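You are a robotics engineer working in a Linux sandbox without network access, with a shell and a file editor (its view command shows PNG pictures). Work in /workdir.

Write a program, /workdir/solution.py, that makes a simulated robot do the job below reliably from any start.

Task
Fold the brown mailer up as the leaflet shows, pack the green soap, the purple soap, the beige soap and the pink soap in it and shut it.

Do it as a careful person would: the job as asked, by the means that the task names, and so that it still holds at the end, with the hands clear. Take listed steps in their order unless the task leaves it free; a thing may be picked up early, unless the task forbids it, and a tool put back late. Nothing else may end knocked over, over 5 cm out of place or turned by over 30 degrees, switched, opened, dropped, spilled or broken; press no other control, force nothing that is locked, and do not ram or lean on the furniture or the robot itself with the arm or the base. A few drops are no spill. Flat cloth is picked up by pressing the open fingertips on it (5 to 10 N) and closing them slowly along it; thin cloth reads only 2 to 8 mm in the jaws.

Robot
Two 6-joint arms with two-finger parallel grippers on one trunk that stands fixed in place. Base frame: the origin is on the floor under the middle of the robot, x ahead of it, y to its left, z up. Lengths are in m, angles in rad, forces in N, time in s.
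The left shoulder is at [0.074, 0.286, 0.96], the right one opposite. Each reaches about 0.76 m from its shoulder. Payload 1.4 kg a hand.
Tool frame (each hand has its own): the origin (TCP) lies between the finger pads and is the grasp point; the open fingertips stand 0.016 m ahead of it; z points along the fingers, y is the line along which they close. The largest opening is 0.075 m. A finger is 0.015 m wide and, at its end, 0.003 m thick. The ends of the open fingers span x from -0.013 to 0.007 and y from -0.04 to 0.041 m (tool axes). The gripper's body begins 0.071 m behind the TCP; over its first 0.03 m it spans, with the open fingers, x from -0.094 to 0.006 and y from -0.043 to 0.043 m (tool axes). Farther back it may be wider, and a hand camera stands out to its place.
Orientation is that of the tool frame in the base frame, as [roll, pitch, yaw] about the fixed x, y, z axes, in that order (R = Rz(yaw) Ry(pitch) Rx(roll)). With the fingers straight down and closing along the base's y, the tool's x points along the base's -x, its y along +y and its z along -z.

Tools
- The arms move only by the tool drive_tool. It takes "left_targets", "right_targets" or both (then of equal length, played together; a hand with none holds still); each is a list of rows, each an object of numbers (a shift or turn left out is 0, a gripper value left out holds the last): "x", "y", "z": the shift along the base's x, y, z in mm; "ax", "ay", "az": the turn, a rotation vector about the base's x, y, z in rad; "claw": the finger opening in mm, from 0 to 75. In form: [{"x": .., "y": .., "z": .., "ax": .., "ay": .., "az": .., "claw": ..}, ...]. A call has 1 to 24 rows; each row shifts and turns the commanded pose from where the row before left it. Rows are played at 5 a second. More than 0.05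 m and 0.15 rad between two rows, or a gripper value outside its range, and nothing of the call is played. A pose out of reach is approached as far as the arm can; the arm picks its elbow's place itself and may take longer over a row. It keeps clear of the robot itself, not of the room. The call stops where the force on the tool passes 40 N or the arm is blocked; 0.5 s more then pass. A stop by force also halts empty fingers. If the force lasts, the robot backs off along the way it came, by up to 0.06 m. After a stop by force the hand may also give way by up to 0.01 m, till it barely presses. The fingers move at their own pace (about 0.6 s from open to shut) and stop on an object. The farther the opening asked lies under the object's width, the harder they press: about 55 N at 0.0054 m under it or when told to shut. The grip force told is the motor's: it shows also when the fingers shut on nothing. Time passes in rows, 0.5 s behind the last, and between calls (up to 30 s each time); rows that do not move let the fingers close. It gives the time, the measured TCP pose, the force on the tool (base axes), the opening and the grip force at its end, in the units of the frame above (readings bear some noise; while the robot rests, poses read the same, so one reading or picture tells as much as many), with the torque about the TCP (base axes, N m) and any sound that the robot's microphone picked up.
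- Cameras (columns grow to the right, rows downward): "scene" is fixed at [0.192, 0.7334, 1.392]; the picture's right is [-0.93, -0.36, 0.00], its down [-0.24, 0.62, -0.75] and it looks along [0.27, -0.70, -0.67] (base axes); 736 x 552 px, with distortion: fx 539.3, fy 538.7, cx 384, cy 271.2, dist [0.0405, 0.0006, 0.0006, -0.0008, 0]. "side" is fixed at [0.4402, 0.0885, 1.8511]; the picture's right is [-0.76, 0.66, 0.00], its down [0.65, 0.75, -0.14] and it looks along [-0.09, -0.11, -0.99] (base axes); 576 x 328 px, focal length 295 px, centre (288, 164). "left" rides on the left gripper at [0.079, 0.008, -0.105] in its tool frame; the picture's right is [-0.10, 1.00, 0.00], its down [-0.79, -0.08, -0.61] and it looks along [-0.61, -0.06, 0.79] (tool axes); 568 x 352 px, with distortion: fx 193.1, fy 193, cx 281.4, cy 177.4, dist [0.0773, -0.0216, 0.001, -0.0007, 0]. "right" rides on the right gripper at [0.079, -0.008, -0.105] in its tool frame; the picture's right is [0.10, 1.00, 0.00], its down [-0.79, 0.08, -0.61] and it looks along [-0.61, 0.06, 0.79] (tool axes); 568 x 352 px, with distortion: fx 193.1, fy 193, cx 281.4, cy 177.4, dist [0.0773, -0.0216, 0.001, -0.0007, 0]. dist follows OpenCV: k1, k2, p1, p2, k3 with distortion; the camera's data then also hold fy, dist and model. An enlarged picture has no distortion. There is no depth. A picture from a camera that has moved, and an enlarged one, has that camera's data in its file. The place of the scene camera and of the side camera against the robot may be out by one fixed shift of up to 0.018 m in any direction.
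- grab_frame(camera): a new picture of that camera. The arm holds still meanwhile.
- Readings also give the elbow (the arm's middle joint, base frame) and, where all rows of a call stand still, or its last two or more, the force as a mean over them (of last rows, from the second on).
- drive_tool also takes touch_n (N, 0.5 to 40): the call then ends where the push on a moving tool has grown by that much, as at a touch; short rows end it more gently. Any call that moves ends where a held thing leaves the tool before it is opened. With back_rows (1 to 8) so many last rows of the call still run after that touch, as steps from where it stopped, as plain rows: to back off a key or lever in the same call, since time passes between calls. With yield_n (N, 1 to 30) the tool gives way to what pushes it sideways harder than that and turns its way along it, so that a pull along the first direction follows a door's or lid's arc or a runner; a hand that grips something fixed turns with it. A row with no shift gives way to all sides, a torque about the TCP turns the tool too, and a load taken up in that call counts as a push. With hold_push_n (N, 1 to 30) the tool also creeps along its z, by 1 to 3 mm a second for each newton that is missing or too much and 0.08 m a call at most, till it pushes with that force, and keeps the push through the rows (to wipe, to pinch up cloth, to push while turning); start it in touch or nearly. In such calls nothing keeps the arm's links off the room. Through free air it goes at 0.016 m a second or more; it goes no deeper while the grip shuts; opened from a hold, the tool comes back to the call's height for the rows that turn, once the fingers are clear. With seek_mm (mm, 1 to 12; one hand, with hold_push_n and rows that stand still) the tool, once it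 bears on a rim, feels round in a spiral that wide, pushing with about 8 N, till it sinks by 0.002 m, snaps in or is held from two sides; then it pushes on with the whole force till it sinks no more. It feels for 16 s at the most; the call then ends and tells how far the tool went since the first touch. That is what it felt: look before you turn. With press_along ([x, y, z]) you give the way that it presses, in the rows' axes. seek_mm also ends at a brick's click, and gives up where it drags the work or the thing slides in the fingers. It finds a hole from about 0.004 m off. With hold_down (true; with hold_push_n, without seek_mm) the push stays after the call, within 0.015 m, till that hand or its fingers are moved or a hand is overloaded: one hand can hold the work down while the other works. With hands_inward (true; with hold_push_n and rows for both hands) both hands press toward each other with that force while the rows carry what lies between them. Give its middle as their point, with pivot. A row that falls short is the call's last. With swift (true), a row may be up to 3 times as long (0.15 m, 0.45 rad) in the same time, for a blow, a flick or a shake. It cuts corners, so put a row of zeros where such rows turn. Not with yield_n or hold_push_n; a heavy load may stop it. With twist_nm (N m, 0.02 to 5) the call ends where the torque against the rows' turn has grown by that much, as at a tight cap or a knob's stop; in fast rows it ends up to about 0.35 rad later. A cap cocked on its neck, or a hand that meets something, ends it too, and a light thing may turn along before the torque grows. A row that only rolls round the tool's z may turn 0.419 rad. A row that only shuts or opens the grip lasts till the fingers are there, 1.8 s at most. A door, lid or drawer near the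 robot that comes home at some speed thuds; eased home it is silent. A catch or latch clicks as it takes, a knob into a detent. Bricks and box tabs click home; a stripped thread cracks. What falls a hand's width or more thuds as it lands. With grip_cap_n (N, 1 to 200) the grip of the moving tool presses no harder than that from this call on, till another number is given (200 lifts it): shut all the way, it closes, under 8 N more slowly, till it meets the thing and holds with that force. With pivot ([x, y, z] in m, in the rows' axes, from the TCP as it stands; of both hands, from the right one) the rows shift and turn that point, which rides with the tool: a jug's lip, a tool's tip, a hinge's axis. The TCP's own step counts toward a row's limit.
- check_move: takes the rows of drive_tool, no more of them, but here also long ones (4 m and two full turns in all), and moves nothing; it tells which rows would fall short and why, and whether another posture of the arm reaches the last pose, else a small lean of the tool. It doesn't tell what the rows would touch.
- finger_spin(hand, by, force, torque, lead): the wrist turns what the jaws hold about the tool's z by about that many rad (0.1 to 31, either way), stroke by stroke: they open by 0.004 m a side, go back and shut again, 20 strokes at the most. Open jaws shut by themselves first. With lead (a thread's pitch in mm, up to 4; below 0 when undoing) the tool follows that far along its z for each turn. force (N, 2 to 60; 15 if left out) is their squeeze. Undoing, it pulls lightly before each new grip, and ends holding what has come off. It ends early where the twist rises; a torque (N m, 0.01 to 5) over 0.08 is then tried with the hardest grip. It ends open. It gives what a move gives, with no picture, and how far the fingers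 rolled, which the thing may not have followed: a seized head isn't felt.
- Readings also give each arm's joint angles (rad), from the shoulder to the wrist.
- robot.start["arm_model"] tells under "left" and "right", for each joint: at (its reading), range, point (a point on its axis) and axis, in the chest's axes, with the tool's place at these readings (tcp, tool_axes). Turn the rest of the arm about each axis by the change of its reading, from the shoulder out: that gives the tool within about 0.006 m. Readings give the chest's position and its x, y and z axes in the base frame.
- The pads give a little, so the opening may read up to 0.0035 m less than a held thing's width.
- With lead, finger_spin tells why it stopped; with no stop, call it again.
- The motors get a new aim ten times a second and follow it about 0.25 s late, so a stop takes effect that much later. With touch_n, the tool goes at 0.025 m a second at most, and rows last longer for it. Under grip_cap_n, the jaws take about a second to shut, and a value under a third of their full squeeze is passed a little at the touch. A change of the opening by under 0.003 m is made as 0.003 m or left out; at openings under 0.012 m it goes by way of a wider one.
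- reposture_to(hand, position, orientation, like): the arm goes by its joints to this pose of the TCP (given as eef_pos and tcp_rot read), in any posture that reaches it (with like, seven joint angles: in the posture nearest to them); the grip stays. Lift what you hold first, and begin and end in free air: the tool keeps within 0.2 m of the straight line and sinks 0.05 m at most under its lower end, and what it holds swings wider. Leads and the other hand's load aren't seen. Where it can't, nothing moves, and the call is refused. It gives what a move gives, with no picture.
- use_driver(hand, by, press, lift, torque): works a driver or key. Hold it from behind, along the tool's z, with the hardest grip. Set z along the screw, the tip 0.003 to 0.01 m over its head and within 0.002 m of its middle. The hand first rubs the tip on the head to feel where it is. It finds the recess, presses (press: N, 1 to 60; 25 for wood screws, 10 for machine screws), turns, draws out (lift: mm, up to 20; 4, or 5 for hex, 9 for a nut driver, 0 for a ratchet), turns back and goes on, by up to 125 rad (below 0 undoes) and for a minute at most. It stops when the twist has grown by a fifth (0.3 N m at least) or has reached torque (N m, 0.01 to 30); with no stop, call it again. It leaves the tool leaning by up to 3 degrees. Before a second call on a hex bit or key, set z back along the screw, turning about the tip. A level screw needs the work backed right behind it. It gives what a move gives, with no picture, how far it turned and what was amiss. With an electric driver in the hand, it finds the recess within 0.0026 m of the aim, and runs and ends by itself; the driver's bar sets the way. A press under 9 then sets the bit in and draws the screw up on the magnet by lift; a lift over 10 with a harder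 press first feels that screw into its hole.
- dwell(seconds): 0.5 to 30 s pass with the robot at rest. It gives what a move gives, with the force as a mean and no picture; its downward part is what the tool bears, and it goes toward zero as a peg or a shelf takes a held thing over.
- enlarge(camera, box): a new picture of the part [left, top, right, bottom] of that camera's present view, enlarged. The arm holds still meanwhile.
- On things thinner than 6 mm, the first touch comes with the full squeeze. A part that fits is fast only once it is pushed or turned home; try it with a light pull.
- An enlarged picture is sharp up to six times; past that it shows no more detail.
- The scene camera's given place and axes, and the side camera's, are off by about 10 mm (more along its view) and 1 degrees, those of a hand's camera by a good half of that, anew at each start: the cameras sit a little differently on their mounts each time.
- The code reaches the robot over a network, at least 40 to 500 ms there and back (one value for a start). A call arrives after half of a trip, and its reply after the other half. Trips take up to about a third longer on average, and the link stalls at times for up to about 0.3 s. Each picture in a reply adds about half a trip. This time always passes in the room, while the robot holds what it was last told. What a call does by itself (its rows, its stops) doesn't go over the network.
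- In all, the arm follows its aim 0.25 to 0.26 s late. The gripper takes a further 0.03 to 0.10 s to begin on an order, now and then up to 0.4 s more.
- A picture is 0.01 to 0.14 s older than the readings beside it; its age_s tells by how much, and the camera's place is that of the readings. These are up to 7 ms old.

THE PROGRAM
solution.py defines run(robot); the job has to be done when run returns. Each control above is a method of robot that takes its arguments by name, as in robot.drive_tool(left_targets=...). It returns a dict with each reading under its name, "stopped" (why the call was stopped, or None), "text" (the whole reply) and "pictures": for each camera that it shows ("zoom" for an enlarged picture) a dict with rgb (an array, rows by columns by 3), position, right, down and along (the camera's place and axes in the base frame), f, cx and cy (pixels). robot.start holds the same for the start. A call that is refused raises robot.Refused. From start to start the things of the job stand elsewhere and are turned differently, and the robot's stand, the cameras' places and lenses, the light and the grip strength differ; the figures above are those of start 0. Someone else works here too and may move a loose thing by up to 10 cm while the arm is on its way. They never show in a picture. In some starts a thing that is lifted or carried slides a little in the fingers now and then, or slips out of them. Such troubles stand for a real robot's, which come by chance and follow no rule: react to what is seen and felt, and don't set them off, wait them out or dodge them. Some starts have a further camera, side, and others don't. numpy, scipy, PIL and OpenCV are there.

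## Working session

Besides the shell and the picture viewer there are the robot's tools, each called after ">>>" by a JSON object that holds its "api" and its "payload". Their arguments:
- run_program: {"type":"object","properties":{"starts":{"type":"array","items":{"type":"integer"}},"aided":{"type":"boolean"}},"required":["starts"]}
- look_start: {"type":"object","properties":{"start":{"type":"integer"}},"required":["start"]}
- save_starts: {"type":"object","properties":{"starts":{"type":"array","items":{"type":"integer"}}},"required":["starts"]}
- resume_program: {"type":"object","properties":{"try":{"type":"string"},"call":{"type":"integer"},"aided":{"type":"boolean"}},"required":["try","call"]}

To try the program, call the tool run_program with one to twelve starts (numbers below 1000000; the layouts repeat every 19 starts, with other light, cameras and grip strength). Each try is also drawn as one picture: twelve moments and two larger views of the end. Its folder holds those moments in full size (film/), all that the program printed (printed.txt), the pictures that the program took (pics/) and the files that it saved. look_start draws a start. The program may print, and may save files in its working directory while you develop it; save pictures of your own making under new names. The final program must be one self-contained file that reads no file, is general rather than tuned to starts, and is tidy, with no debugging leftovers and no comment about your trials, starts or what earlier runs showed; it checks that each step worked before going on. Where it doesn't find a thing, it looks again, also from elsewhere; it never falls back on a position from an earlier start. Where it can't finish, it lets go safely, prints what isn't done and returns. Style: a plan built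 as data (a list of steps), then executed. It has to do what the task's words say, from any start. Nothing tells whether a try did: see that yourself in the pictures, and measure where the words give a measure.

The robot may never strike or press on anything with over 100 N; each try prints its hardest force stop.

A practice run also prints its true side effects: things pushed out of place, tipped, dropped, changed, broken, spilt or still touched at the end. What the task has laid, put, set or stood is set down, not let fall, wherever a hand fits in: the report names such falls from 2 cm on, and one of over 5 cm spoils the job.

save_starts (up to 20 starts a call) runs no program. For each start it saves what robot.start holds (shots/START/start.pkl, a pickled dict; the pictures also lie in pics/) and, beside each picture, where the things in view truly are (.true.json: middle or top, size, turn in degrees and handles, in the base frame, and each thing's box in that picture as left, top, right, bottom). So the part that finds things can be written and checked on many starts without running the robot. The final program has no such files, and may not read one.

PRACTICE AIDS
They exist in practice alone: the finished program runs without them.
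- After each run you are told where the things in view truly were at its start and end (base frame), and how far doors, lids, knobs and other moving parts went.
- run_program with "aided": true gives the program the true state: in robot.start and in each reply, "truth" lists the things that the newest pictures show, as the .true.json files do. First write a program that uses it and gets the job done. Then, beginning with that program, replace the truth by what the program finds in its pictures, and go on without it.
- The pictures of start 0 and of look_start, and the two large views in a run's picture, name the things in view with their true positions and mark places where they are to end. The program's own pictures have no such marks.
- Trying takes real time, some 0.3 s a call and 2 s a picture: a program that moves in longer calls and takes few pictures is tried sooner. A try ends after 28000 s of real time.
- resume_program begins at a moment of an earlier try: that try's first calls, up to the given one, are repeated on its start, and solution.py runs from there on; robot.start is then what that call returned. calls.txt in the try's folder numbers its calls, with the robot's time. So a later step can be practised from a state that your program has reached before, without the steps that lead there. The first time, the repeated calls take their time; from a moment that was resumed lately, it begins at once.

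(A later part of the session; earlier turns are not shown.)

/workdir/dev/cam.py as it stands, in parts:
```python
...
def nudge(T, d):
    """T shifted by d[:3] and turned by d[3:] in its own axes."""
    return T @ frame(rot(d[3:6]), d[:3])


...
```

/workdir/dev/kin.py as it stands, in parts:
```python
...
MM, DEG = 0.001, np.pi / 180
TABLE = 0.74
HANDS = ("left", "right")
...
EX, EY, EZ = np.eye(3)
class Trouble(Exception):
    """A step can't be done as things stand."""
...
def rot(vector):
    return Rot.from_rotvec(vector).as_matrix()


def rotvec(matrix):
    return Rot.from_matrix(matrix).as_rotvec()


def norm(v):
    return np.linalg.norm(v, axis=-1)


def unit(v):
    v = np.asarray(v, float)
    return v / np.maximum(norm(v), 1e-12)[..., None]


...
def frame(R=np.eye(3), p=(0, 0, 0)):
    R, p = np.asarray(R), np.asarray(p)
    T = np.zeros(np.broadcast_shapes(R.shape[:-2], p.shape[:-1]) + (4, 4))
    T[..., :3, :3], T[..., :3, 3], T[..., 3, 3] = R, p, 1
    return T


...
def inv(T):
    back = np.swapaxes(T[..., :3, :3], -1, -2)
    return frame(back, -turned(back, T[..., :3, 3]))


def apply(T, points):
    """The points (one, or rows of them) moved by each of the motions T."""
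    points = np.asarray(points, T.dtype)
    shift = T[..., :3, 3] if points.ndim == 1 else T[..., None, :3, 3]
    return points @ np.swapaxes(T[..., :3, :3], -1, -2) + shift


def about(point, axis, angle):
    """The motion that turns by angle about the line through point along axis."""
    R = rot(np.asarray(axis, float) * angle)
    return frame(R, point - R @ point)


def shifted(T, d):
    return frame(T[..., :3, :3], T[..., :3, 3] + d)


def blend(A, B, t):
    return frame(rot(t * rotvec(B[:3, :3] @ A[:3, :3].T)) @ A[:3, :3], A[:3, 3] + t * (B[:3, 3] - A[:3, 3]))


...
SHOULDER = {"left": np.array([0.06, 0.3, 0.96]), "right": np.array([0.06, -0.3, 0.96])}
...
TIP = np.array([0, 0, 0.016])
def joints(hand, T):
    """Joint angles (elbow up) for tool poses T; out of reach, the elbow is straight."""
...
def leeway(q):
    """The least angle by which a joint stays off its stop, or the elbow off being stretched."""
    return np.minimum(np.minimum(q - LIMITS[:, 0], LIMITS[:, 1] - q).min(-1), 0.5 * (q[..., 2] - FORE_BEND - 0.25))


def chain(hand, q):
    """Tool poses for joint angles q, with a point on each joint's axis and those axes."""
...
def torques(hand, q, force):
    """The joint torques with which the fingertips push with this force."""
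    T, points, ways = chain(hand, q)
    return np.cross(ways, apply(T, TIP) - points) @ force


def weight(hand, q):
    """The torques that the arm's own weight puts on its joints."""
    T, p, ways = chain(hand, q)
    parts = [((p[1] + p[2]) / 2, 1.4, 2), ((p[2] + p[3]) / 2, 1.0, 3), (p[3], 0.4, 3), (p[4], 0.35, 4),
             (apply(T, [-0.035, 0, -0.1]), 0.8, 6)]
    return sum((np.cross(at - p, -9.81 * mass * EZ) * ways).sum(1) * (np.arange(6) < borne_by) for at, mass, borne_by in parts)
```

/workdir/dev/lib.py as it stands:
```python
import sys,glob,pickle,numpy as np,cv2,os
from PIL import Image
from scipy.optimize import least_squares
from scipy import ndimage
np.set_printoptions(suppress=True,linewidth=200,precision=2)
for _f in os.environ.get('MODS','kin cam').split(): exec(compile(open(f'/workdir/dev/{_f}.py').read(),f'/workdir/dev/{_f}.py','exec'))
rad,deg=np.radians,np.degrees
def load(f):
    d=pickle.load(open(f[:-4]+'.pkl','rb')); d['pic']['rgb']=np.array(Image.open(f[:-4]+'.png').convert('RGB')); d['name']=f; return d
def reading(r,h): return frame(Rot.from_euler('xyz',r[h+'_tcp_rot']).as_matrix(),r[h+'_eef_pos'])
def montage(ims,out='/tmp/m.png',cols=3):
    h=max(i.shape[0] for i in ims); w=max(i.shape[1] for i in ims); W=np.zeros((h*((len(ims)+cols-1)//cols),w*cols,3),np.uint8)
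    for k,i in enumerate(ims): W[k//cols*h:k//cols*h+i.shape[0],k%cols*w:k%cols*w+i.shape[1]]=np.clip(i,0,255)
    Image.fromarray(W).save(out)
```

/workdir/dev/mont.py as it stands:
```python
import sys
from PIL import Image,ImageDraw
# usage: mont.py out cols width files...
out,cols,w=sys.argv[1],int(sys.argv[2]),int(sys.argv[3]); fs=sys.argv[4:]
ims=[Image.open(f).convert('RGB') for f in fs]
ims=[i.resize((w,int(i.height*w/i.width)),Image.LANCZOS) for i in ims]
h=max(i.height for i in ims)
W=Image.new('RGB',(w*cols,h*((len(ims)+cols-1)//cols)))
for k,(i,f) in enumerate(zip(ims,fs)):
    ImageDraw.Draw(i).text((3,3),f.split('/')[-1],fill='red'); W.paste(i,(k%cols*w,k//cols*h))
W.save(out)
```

View /tmp/m.png

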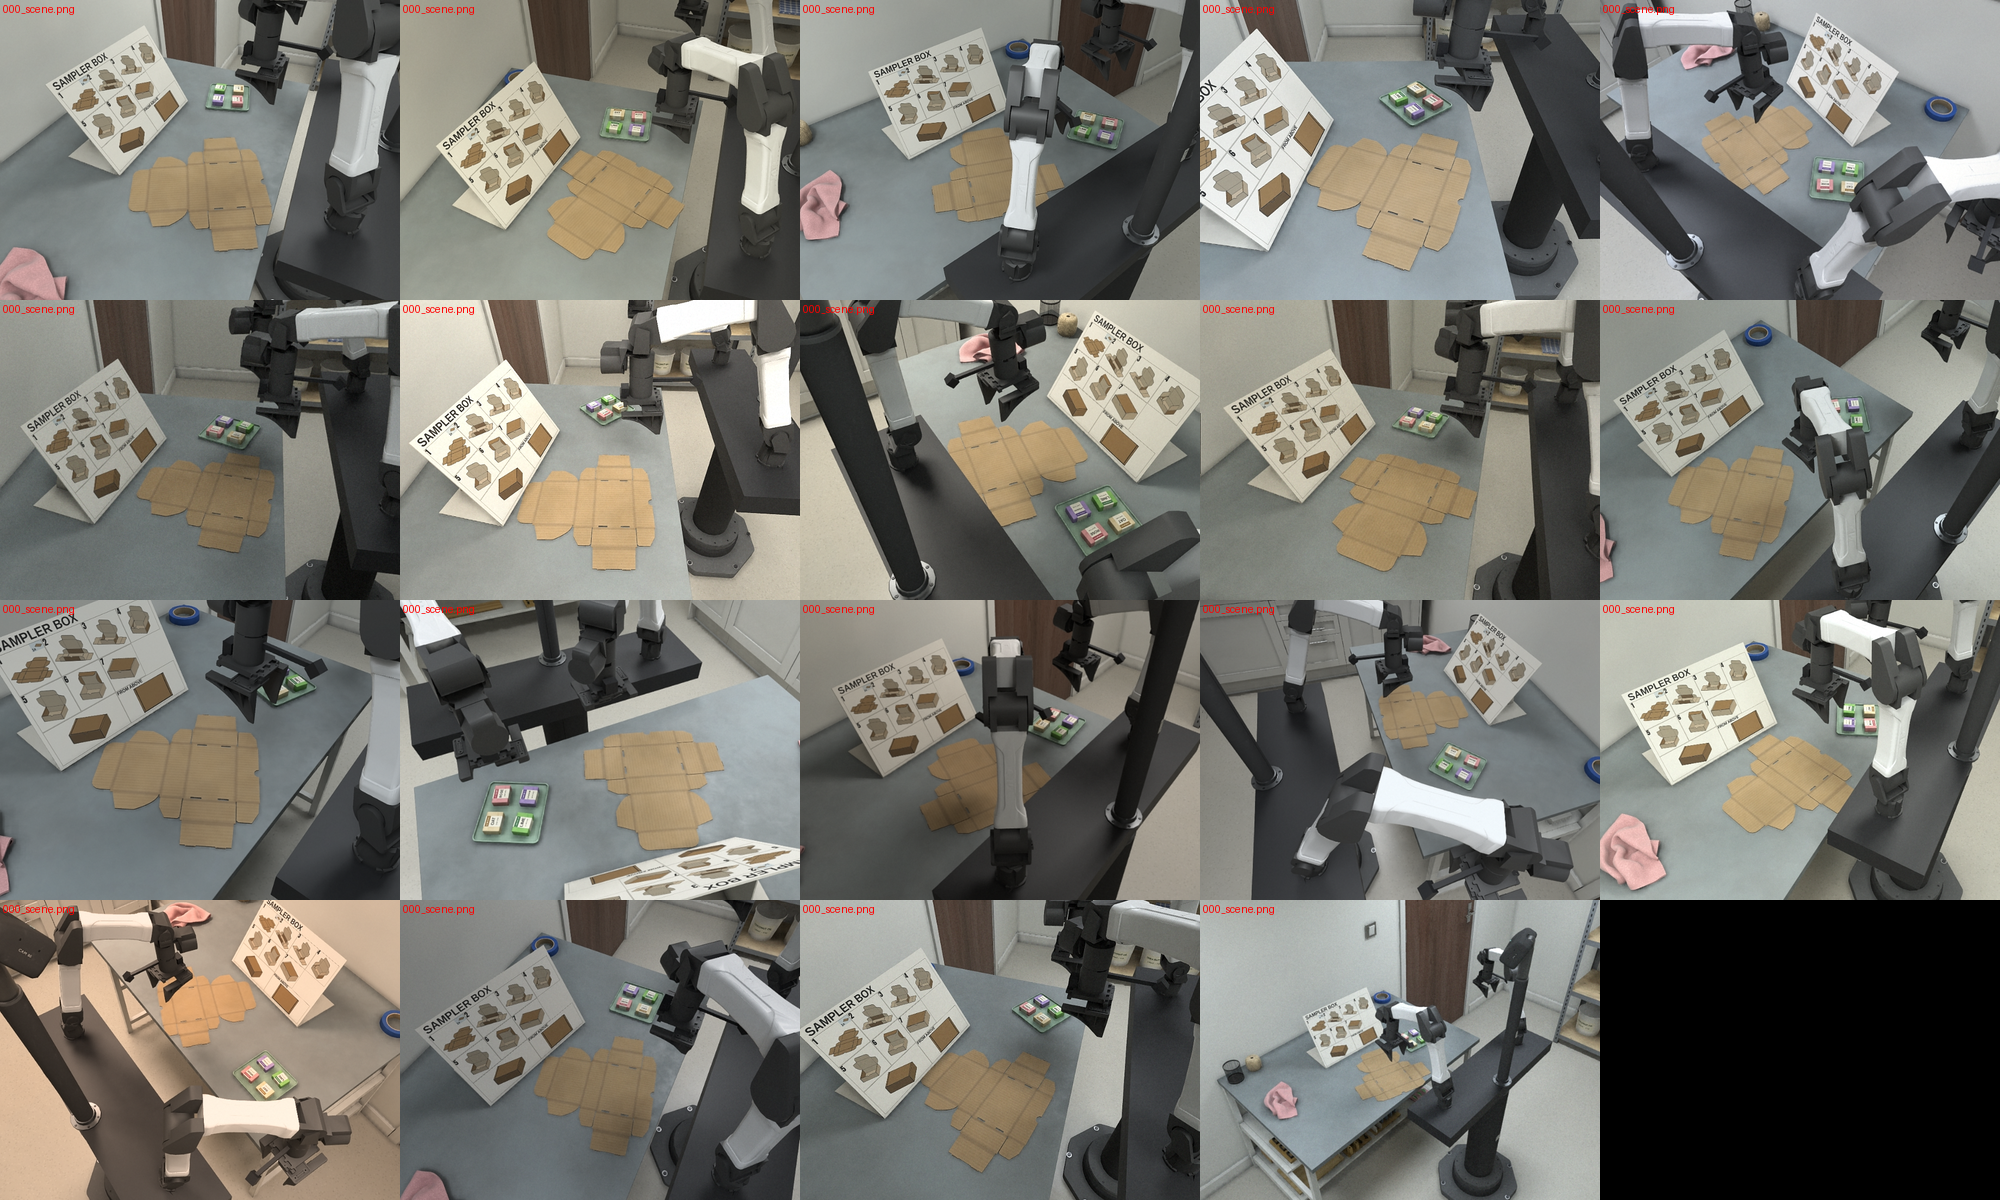

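```bash
cd /workdir; sed -i '1,5d' dev/kin.py; cat > /tmp/head.py <<'EOF'
import functools

import cv2
import numpy as np
from scipy import ndimage
from scipy.optimize import least_squares
from scipy.sparse.csgraph import dijkstra
from scipy.spatial import ConvexHull, cKDTree
from scipy.spatial.transform import Rotation as Rot
EOF
cat /tmp/head.py dev/kin.py > /tmp/k.py; mv /tmp/k.py dev/kin.py; mv dev/drv.py dev/old/drv2.py
cat > dev/body.py <<'EOF'


# ---------------------------------------------------------------- the room that an arm takes up

GRID_START, GRID_END, CELL = np.array([-140, 0, -250]), np.array([160, 120, 62]), 2
PAD_Z, PAD_THICKNESS = np.array([-47.6, -11.6, 19.4]), np.array([22.5, 7.45, 1.97])
BALL = np.array([[x, y, z] for x in (-1, 0, 1) for y in (-1, 0, 1) for z in (-1, 0, 1) if x or y or z], float)
LINK_RADIUS = 0.045


class Shape:
    """The hand at one opening (mm), as a grid of distances and as points on its skin."""

    def __init__(self, opening):
        x, y, z = np.ogrid[tuple(slice(a, b, CELL) for a, b in zip(GRID_START, GRID_END))]
        half, deep = opening / 2, (x >= -94) & (x <= 6)
        solid = ((x <= 6) & (x >= -5 - 0.92 * (16 - z)) & (z <= 16) & (z >= -56) & (y >= half - 1)
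                 & (y <= half + np.interp(z, PAD_Z, PAD_THICKNESS)))
        solid |= deep & (z >= -80) & (z <= -48) & (y <= half + 33)
        solid |= deep & (z >= -94) & (z <= -70) & (y <= 44)
        solid |= (np.hypot(x + 44, y) <= 30) & (z <= -90) & (z >= -200)
        solid |= (x >= -94) & (x <= 80) & (np.hypot(y, z + 116) <= 18)
        solid |= np.hypot(np.hypot(x - 87, y - 6), z + 120) <= 26
        gap = np.minimum(ndimage.distance_transform_edt(~solid) * CELL, 40) * MM
        wanted = np.clip(np.hypot(np.hypot(x, y - half), z - 16), 20, 80) * 0.1 * MM
        self.gap, self.share = gap.astype(np.float32), (gap / wanted).astype(np.float32)
        self.share[gap >= 40 * MM] = 5
        cells = np.argwhere(solid & ~ndimage.binary_erosion(solid))
        skin = (cells * CELL + GRID_START) * MM
        skin = np.vstack([skin, skin * [1, -1, 1]])
        self.skin = thinned(skin, 10 * MM)
        self.hull = thinned(skin[ConvexHull(skin).vertices], 4 * MM)
        self.hull_wanted = wanted[tuple(self.cells(self.hull).T)]
        self.behind_tips = self.hull[:, 2] < 0

    @staticmethod
    def cells(points):
        p = points * np.float32(1 / MM / CELL)
        p[..., 1] = np.abs(p[..., 1])
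        return np.clip(p + np.float32(0.5 - GRID_START / CELL), 0, (GRID_END - GRID_START) // CELL - 1).astype(np.int16)


@functools.lru_cache(8)
def shape(opening):
    return Shape(opening)


def thinned(points, cell):
    return points[np.unique(np.round(points / cell), axis=0, return_index=True)[1]]


def link_balls(hand, q):
    """The middles of balls that cover the arm from its elbow to its wrist."""
    _, p, ways = chain(hand, q)
    elbow, wrist, last = p[..., 2, :], p[..., 3, :], p[..., 4, :]
    along = [elbow + t * (wrist - elbow) for t in np.linspace(0, 1, 6)]
    return np.stack(along + [(wrist + last) / 2, last, last + 0.025 * ways[..., 4, :]], -2)


def trunk_gap(p):
    bar = np.hypot(np.maximum(p[..., 0] - 0.15, 0), np.maximum(p[..., 2] - 0.855, 0))
    column = np.hypot(p[..., 0] - 0.06, np.abs(p[..., 1]) - 0.3) - 0.065
    return np.minimum(np.minimum(bar, column), p[..., 0] - 0.06)


def clearance(arm, poses, opening, cloud, working=True):
    """How clear the arm is of the cloud, the table and the trunk at each pose: in m or, for a working hand,
    as a multiple of a margin that dwindles toward the fingertips."""
    hand = shape(round(opening / MM))
    grid, wanted, margin = (hand.share, hand.hull_wanted, 8 * MM) if working else (hand.gap, 1, 1)
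    hull = apply(poses, hand.hull)
    height = np.where(hand.behind_tips | (not working), hull[..., 2] - TABLE, 1)
    least = (np.minimum(height, trunk_gap(hull)) / wanted).min(1)
    links = cKDTree(cloud).query(link_balls(arm.hand, arm.solve(poses)), distance_upper_bound=0.1)[0]
    least = np.minimum(least, (links.min(1) - LINK_RADIUS) / margin)
    for i in range(0, len(poses), 64):
        some = poses[i:i + 64]
        middle = some[:, :3, 3].mean(0)
        near = cloud[norm(cloud - middle) < 0.27 + norm(some[:, :3, 3] - middle).max()]
        cells = hand.cells(apply(inv(some).astype(np.float32), near))
        least[i:i + 64] = np.minimum(least[i:i + 64], grid[cells[..., 0], cells[..., 1], cells[..., 2]].min(1, initial=5))
    return least


def arm_cloud(arm, poses, opening):
    """Points on the arm's skin at these poses."""
    balls = link_balls(arm.hand, arm.solve(poses))[..., None, :] + LINK_RADIUS * unit(BALL)
    points = np.vstack([apply(poses, shape(round(opening / MM)).skin).reshape(-1, 3), balls.reshape(-1, 3)])
    return thinned(points, 10 * MM)


def route(arm, goal, opening, cloud):
    """Poses that take the hand to the goal through free air, found on a lazily checked road map."""
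    def between(a, b):
        return np.linspace(a, b, 2 + int(norm((a - b) * reach) / 0.012))

    def gaps(qs):
        return clearance(arm, arm.placed(qs), opening, cloud, working=False)

    reach = np.array([0.45, 0.45, 0.4, 0.26, 0.19, 0.11])
    ends = np.array([arm.solve(arm.aim), arm.solve(goal)])
    at_ends = gaps(ends)
    random = np.random.default_rng(0)
    mixed = np.clip(random.uniform(-0.5, 1.5, (400, 1)) + random.normal(0, 0.15, (400, 6)), 0, 1)
    poses = arm.placed(ends[0] + mixed * (ends[1] - ends[0]))
    nodes = arm.solve(shifted(poses, (random.normal(0, 0.06, (400, 3)) + 0.1 * EZ) * random.uniform(0.2, 1.4, (400, 1))))
    nodes = nodes[leeway(nodes) > 0.05]
    nodes = np.vstack([ends, nodes[gaps(nodes) > 0.022][:120]])
    cost = norm((nodes[:, None] - nodes) * reach) + 0.03
    checked = set()
    for _ in range(400):
        far, came = dijkstra(cost, indices=1, return_predecessors=True)
        if far[0] > 50:
            break
        way = [0]
        while way[-1] != 1:
            way.append(came[way[-1]])
        for a, b in (leg for leg in zip(way, way[1:]) if leg not in checked):
            qs = between(nodes[a], nodes[b])
            allowed = (0.8 * at_ends - MM + 0.08 * norm((qs[:, None] - ends) * reach)).min(1)
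            if np.any(gaps(qs) < np.minimum(allowed, 0.022)):
                cost[a, b] = cost[b, a] = 100
                break
            checked.add((a, b))
        else:
            return list(arm.placed(np.vstack([between(nodes[a], nodes[b])[1:] for a, b in zip(way, way[1:])])))
    raise Trouble(f"no free way for the {arm.hand} hand")
EOF
cat > dev/arm.py <<'EOF'


# ---------------------------------------------------------------- soft joints

STIFFNESS = np.array([80, 80, 80, 10, 10, 10.0])
FRICTION_LAG = np.array([7, 19, 18, 21, 15, 14]) * 1e-3
FLEX = np.array([0.2, 0.6, 0.6, 4.6, 2.7, 0.8]) * 1e-3
PLAY = np.array([3.1, 1.6, 1.1, 0.8, 1.5, 0.7]) * 1e-3
STAND, ZEROS, LEFTOVER, ERRORS = slice(0, 5), slice(5, 11), slice(11, 17), 17
ERROR_MEAN = np.r_[0, 0, 0, 0, -20, 0, 3, 5, -5, -4, -4, np.zeros(6)] * 1e-3
ERROR_SPREAD = np.r_[8, 4, 4, 5, 8, 8, 12, 10, 50, 20, 40, 0.8, 0.8, 0.8, 5, 5, 5] * 1e-3
TOOL_SHIFT = frame(p=(-0.5 * MM, 0, -1.4 * MM))
MOUNTS = {"left": frame(rot([-0.495, -0.548, 1.601]), (0.079, 0.008, -0.1045)),
          "right": frame(rot([-0.533, -0.485, 1.415]), (0.079, -0.008, -0.1045))}


class Arm:
    """One arm: what it reads, what it was told, and where its hand truly is by the errors found so far."""

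    def __init__(self, hand, reply):
        self.hand, self.errors, self.mount = hand, ERROR_MEAN.copy(), MOUNTS[hand]
        self.read(reply)
        self.order, self.way, self.force = self.q, np.zeros(6), np.zeros(3)
        self.lag = {1: FRICTION_LAG.copy(), -1: FRICTION_LAG.copy()}
        self.claw, self.aim = self.opening, self.pose()

    def read(self, reply):
        self.reading = frame(Rot.from_euler("xyz", reply[self.hand + "_tcp_rot"]).as_matrix(), reply[self.hand + "_eef_pos"])
        self.q, self.opening = joints(self.hand, self.reading), reply[self.hand + "_gripper_width"]

    def stand(self, errors):
        return shifted(about(SHOULDER[self.hand], [*errors[3:5], 0], 1), errors[:3])

    def placed(self, q, errors=None):
        """True hand poses for joint readings, without the give under load."""
        errors = self.errors if errors is None else errors
        return self.stand(errors) @ chain(self.hand, q + errors[ZEROS])[0] @ nudge(TOOL_SHIFT, errors[LEFTOVER])

    def solve(self, poses):
        nominal = inv(self.stand(self.errors)) @ poses @ inv(nudge(TOOL_SHIFT, self.errors[LEFTOVER]))
        return joints(self.hand, nominal) - self.errors[ZEROS]

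    def give(self, q, order):
        load = weight(self.hand, q) - (order - q) * STIFFNESS
        return FLEX * load + PLAY * np.tanh(load / (STIFFNESS * 0.003))

    def pose(self, errors=None):
        return self.placed(self.q + self.give(self.q, self.order), errors)

    def lags(self, way):
        return np.where(way > 0, self.lag[1], self.lag[-1]) * way

    def spring(self, q, force):
        return torques(self.hand, q, force) / STIFFNESS

    def orders(self, poses, forces):
        """Joint orders that lead through the poses with these pushes, ahead of the joints' friction."""
        held, out = self.q, []
        for goal, force in zip(self.solve(np.array(poses)), forces):
            spring = self.spring(goal, force)
            goal = goal - self.give(goal, goal + spring + self.lags(self.way))
            self.way = np.where(np.abs(goal - held) > 0.002, np.sign(goal - held), self.way)
            held = np.where((goal - held) * self.way > 0, goal, held)
            out.append(goal + spring + self.lags(self.way))
        return out

    def correction(self):
        """An order that takes the hand the rest of the way to its aim."""
        goal = self.solve(self.aim) - self.give(self.q, self.order)
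        short, spring = goal - self.q, self.spring(self.q, self.force)
        spent = self.order - self.q - spring
        moving = np.abs(short) > 0.0012 * np.array([1, 1, 1, 1.5, 2, 4])
        self.way = np.where(moving, np.sign(short), self.way)
        lag = np.where(spent * self.way > 0.7 * FRICTION_LAG, spent, self.lags(self.way))
        return np.where(moving, goal + lag, self.q + 0.7 * spent) + spring

    def learn_lags(self, before):
        """Take the friction of the joints that have just moved through free air from how far they trail."""
        trail = np.clip((self.order - self.q) * self.way, 0.3 * FRICTION_LAG, 2.5 * FRICTION_LAG)
        for way, lag in self.lag.items():
            lag += np.where((self.way == way) & ((self.q - before) * way > 0.03), 0.5 * (trail - lag), 0)

    def miss(self):
        return apply(self.pose(), TIP) - apply(self.aim, TIP)

    def effort(self):
        """The push at the fingertips that the motors' effort stands for, friction included."""
        lever = torques(self.hand, self.q, np.eye(3)) / STIFFNESS[:, None]
        return np.linalg.lstsq(lever / FRICTION_LAG[:, None], (self.order - self.q) / FRICTION_LAG, rcond=None)[0]


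class Driver:
    """Moves the arms through the robot's tools."""

    def __init__(self, robot):
        self.robot = robot
        self.arms = {hand: Arm(hand, robot.start) for hand in HANDS}

    def call(self, tool, **arguments):
        reply = getattr(self.robot, tool)(**arguments)
        for arm in self.arms.values():
            if arm.hand + "_eef_pos" in reply:
                arm.read(reply)
        return reply

    def restart(self, arm):
        """Make the arm's order known again, where it stands."""
        here = arm.reading
        self.call("reposture_to", hand=arm.hand, position=here[:3, 3].tolist(),
                  orientation=Rot.from_matrix(here[:3, :3]).as_euler("xyz").tolist())
        arm.order, arm.force = joints(arm.hand, here), np.zeros(3)
        arm.aim = arm.pose()

    def play(self, orders, **options):
        """Play equally long lists of joint orders, one for each arm."""
        poses = {arm: chain(arm.hand, np.array([arm.order] + qs))[0] for arm, qs in orders.items()}
        rows = {arm: [] for arm in orders}
        for i in range(1, len(next(iter(poses.values())))):
            steps = {arm: np.r_[(T[i, :3, 3] - T[i - 1, :3, 3]) / MM, rotvec(T[i, :3, :3] @ T[i - 1, :3, :3].T)]
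                     for arm, T in poses.items()}
            parts = 1 + int(max(max(norm(s[:3]) / 49, norm(s[3:]) / 0.148) for s in steps.values()))
            for arm, step in steps.items():
                row = dict(zip(("x", "y", "z", "ax", "ay", "az"), (step / parts).tolist()), claw=float(arm.claw / MM))
                rows[arm] += [row] * parts
        for arm, qs in orders.items():
            arm.order = qs[-1]
        for i in range(0, len(rows[arm]), 24):
            reply = self.call("drive_tool", **{arm.hand + "_targets": r[i:i + 24] for arm, r in rows.items()}, **options)
            if reply["stopped"] and "left the tool" not in reply["stopped"]:
                for arm in orders:
                    self.restart(arm)
                raise Trouble("the move was stopped: " + reply["stopped"])

    def move(self, arm, poses, force=(0, 0, 0), pace=0.012, settle=0, within=MM, **options):
        """Lead the hand through the poses, pace m a row; force is its push at the end, or at each pose."""
        poses = [arm.aim] + list(np.reshape(poses, (-1, 4, 4)))
        forces = np.vstack([arm.force, np.broadcast_to(force, (len(poses) - 1, 3))])
        rows = [max(norm(b[:3, 3] - a[:3, 3]) / pace, norm(rotvec(b[:3, :3] @ a[:3, :3].T)) / min(8 * pace, 0.13),
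                    norm(g - f) / 8, 1e-3) for a, b, f, g in zip(poses, poses[1:], forces, forces[1:])]
        clock = np.r_[0, np.cumsum(rows)]
        at = np.interp(np.linspace(0, clock[-1], int(clock[-1]) + 2)[1:], clock, np.arange(len(poses)))
        legs = np.minimum(at.astype(int), len(poses) - 2)
        orders = arm.orders([blend(poses[i], poses[i + 1], t - i) for i, t in zip(legs, at)],
                            [forces[i] + (t - i) * (forces[i + 1] - forces[i]) for i, t in zip(legs, at)])
        arm.aim, arm.force = poses[-1], forces[-1]
        self.play({arm: orders + orders[-1:]}, **options)
        self.settle(arm, settle, within)

    def settle(self, arm, times, within=MM):
        for _ in range(times):
            if norm(arm.miss()) > within:
                self.play({arm: [arm.correction()] * 2})

    def set_claw(self, arm, opening, **options):
        arm.claw = opening
        self.play({arm: [arm.order] * 3}, **options)
EOF
MODS='kin cam blank body arm' python3 -c "
import sys; sys.path.insert(0,'dev')
from lib import *
import time; t=time.time(); s=shape(0); print(time.time()-t, s.skin.shape, s.hull.shape)
"
cd runs/012_start2; python3 ../../dev/mont.py /tmp/m.png 3 568 *_w75_left.png *_w25_right.png ../012_start16/*_w50_right.png ../016_start1/00[157]*.png
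```

```text
0.18273544311523438 (984, 3) (113, 3)
```

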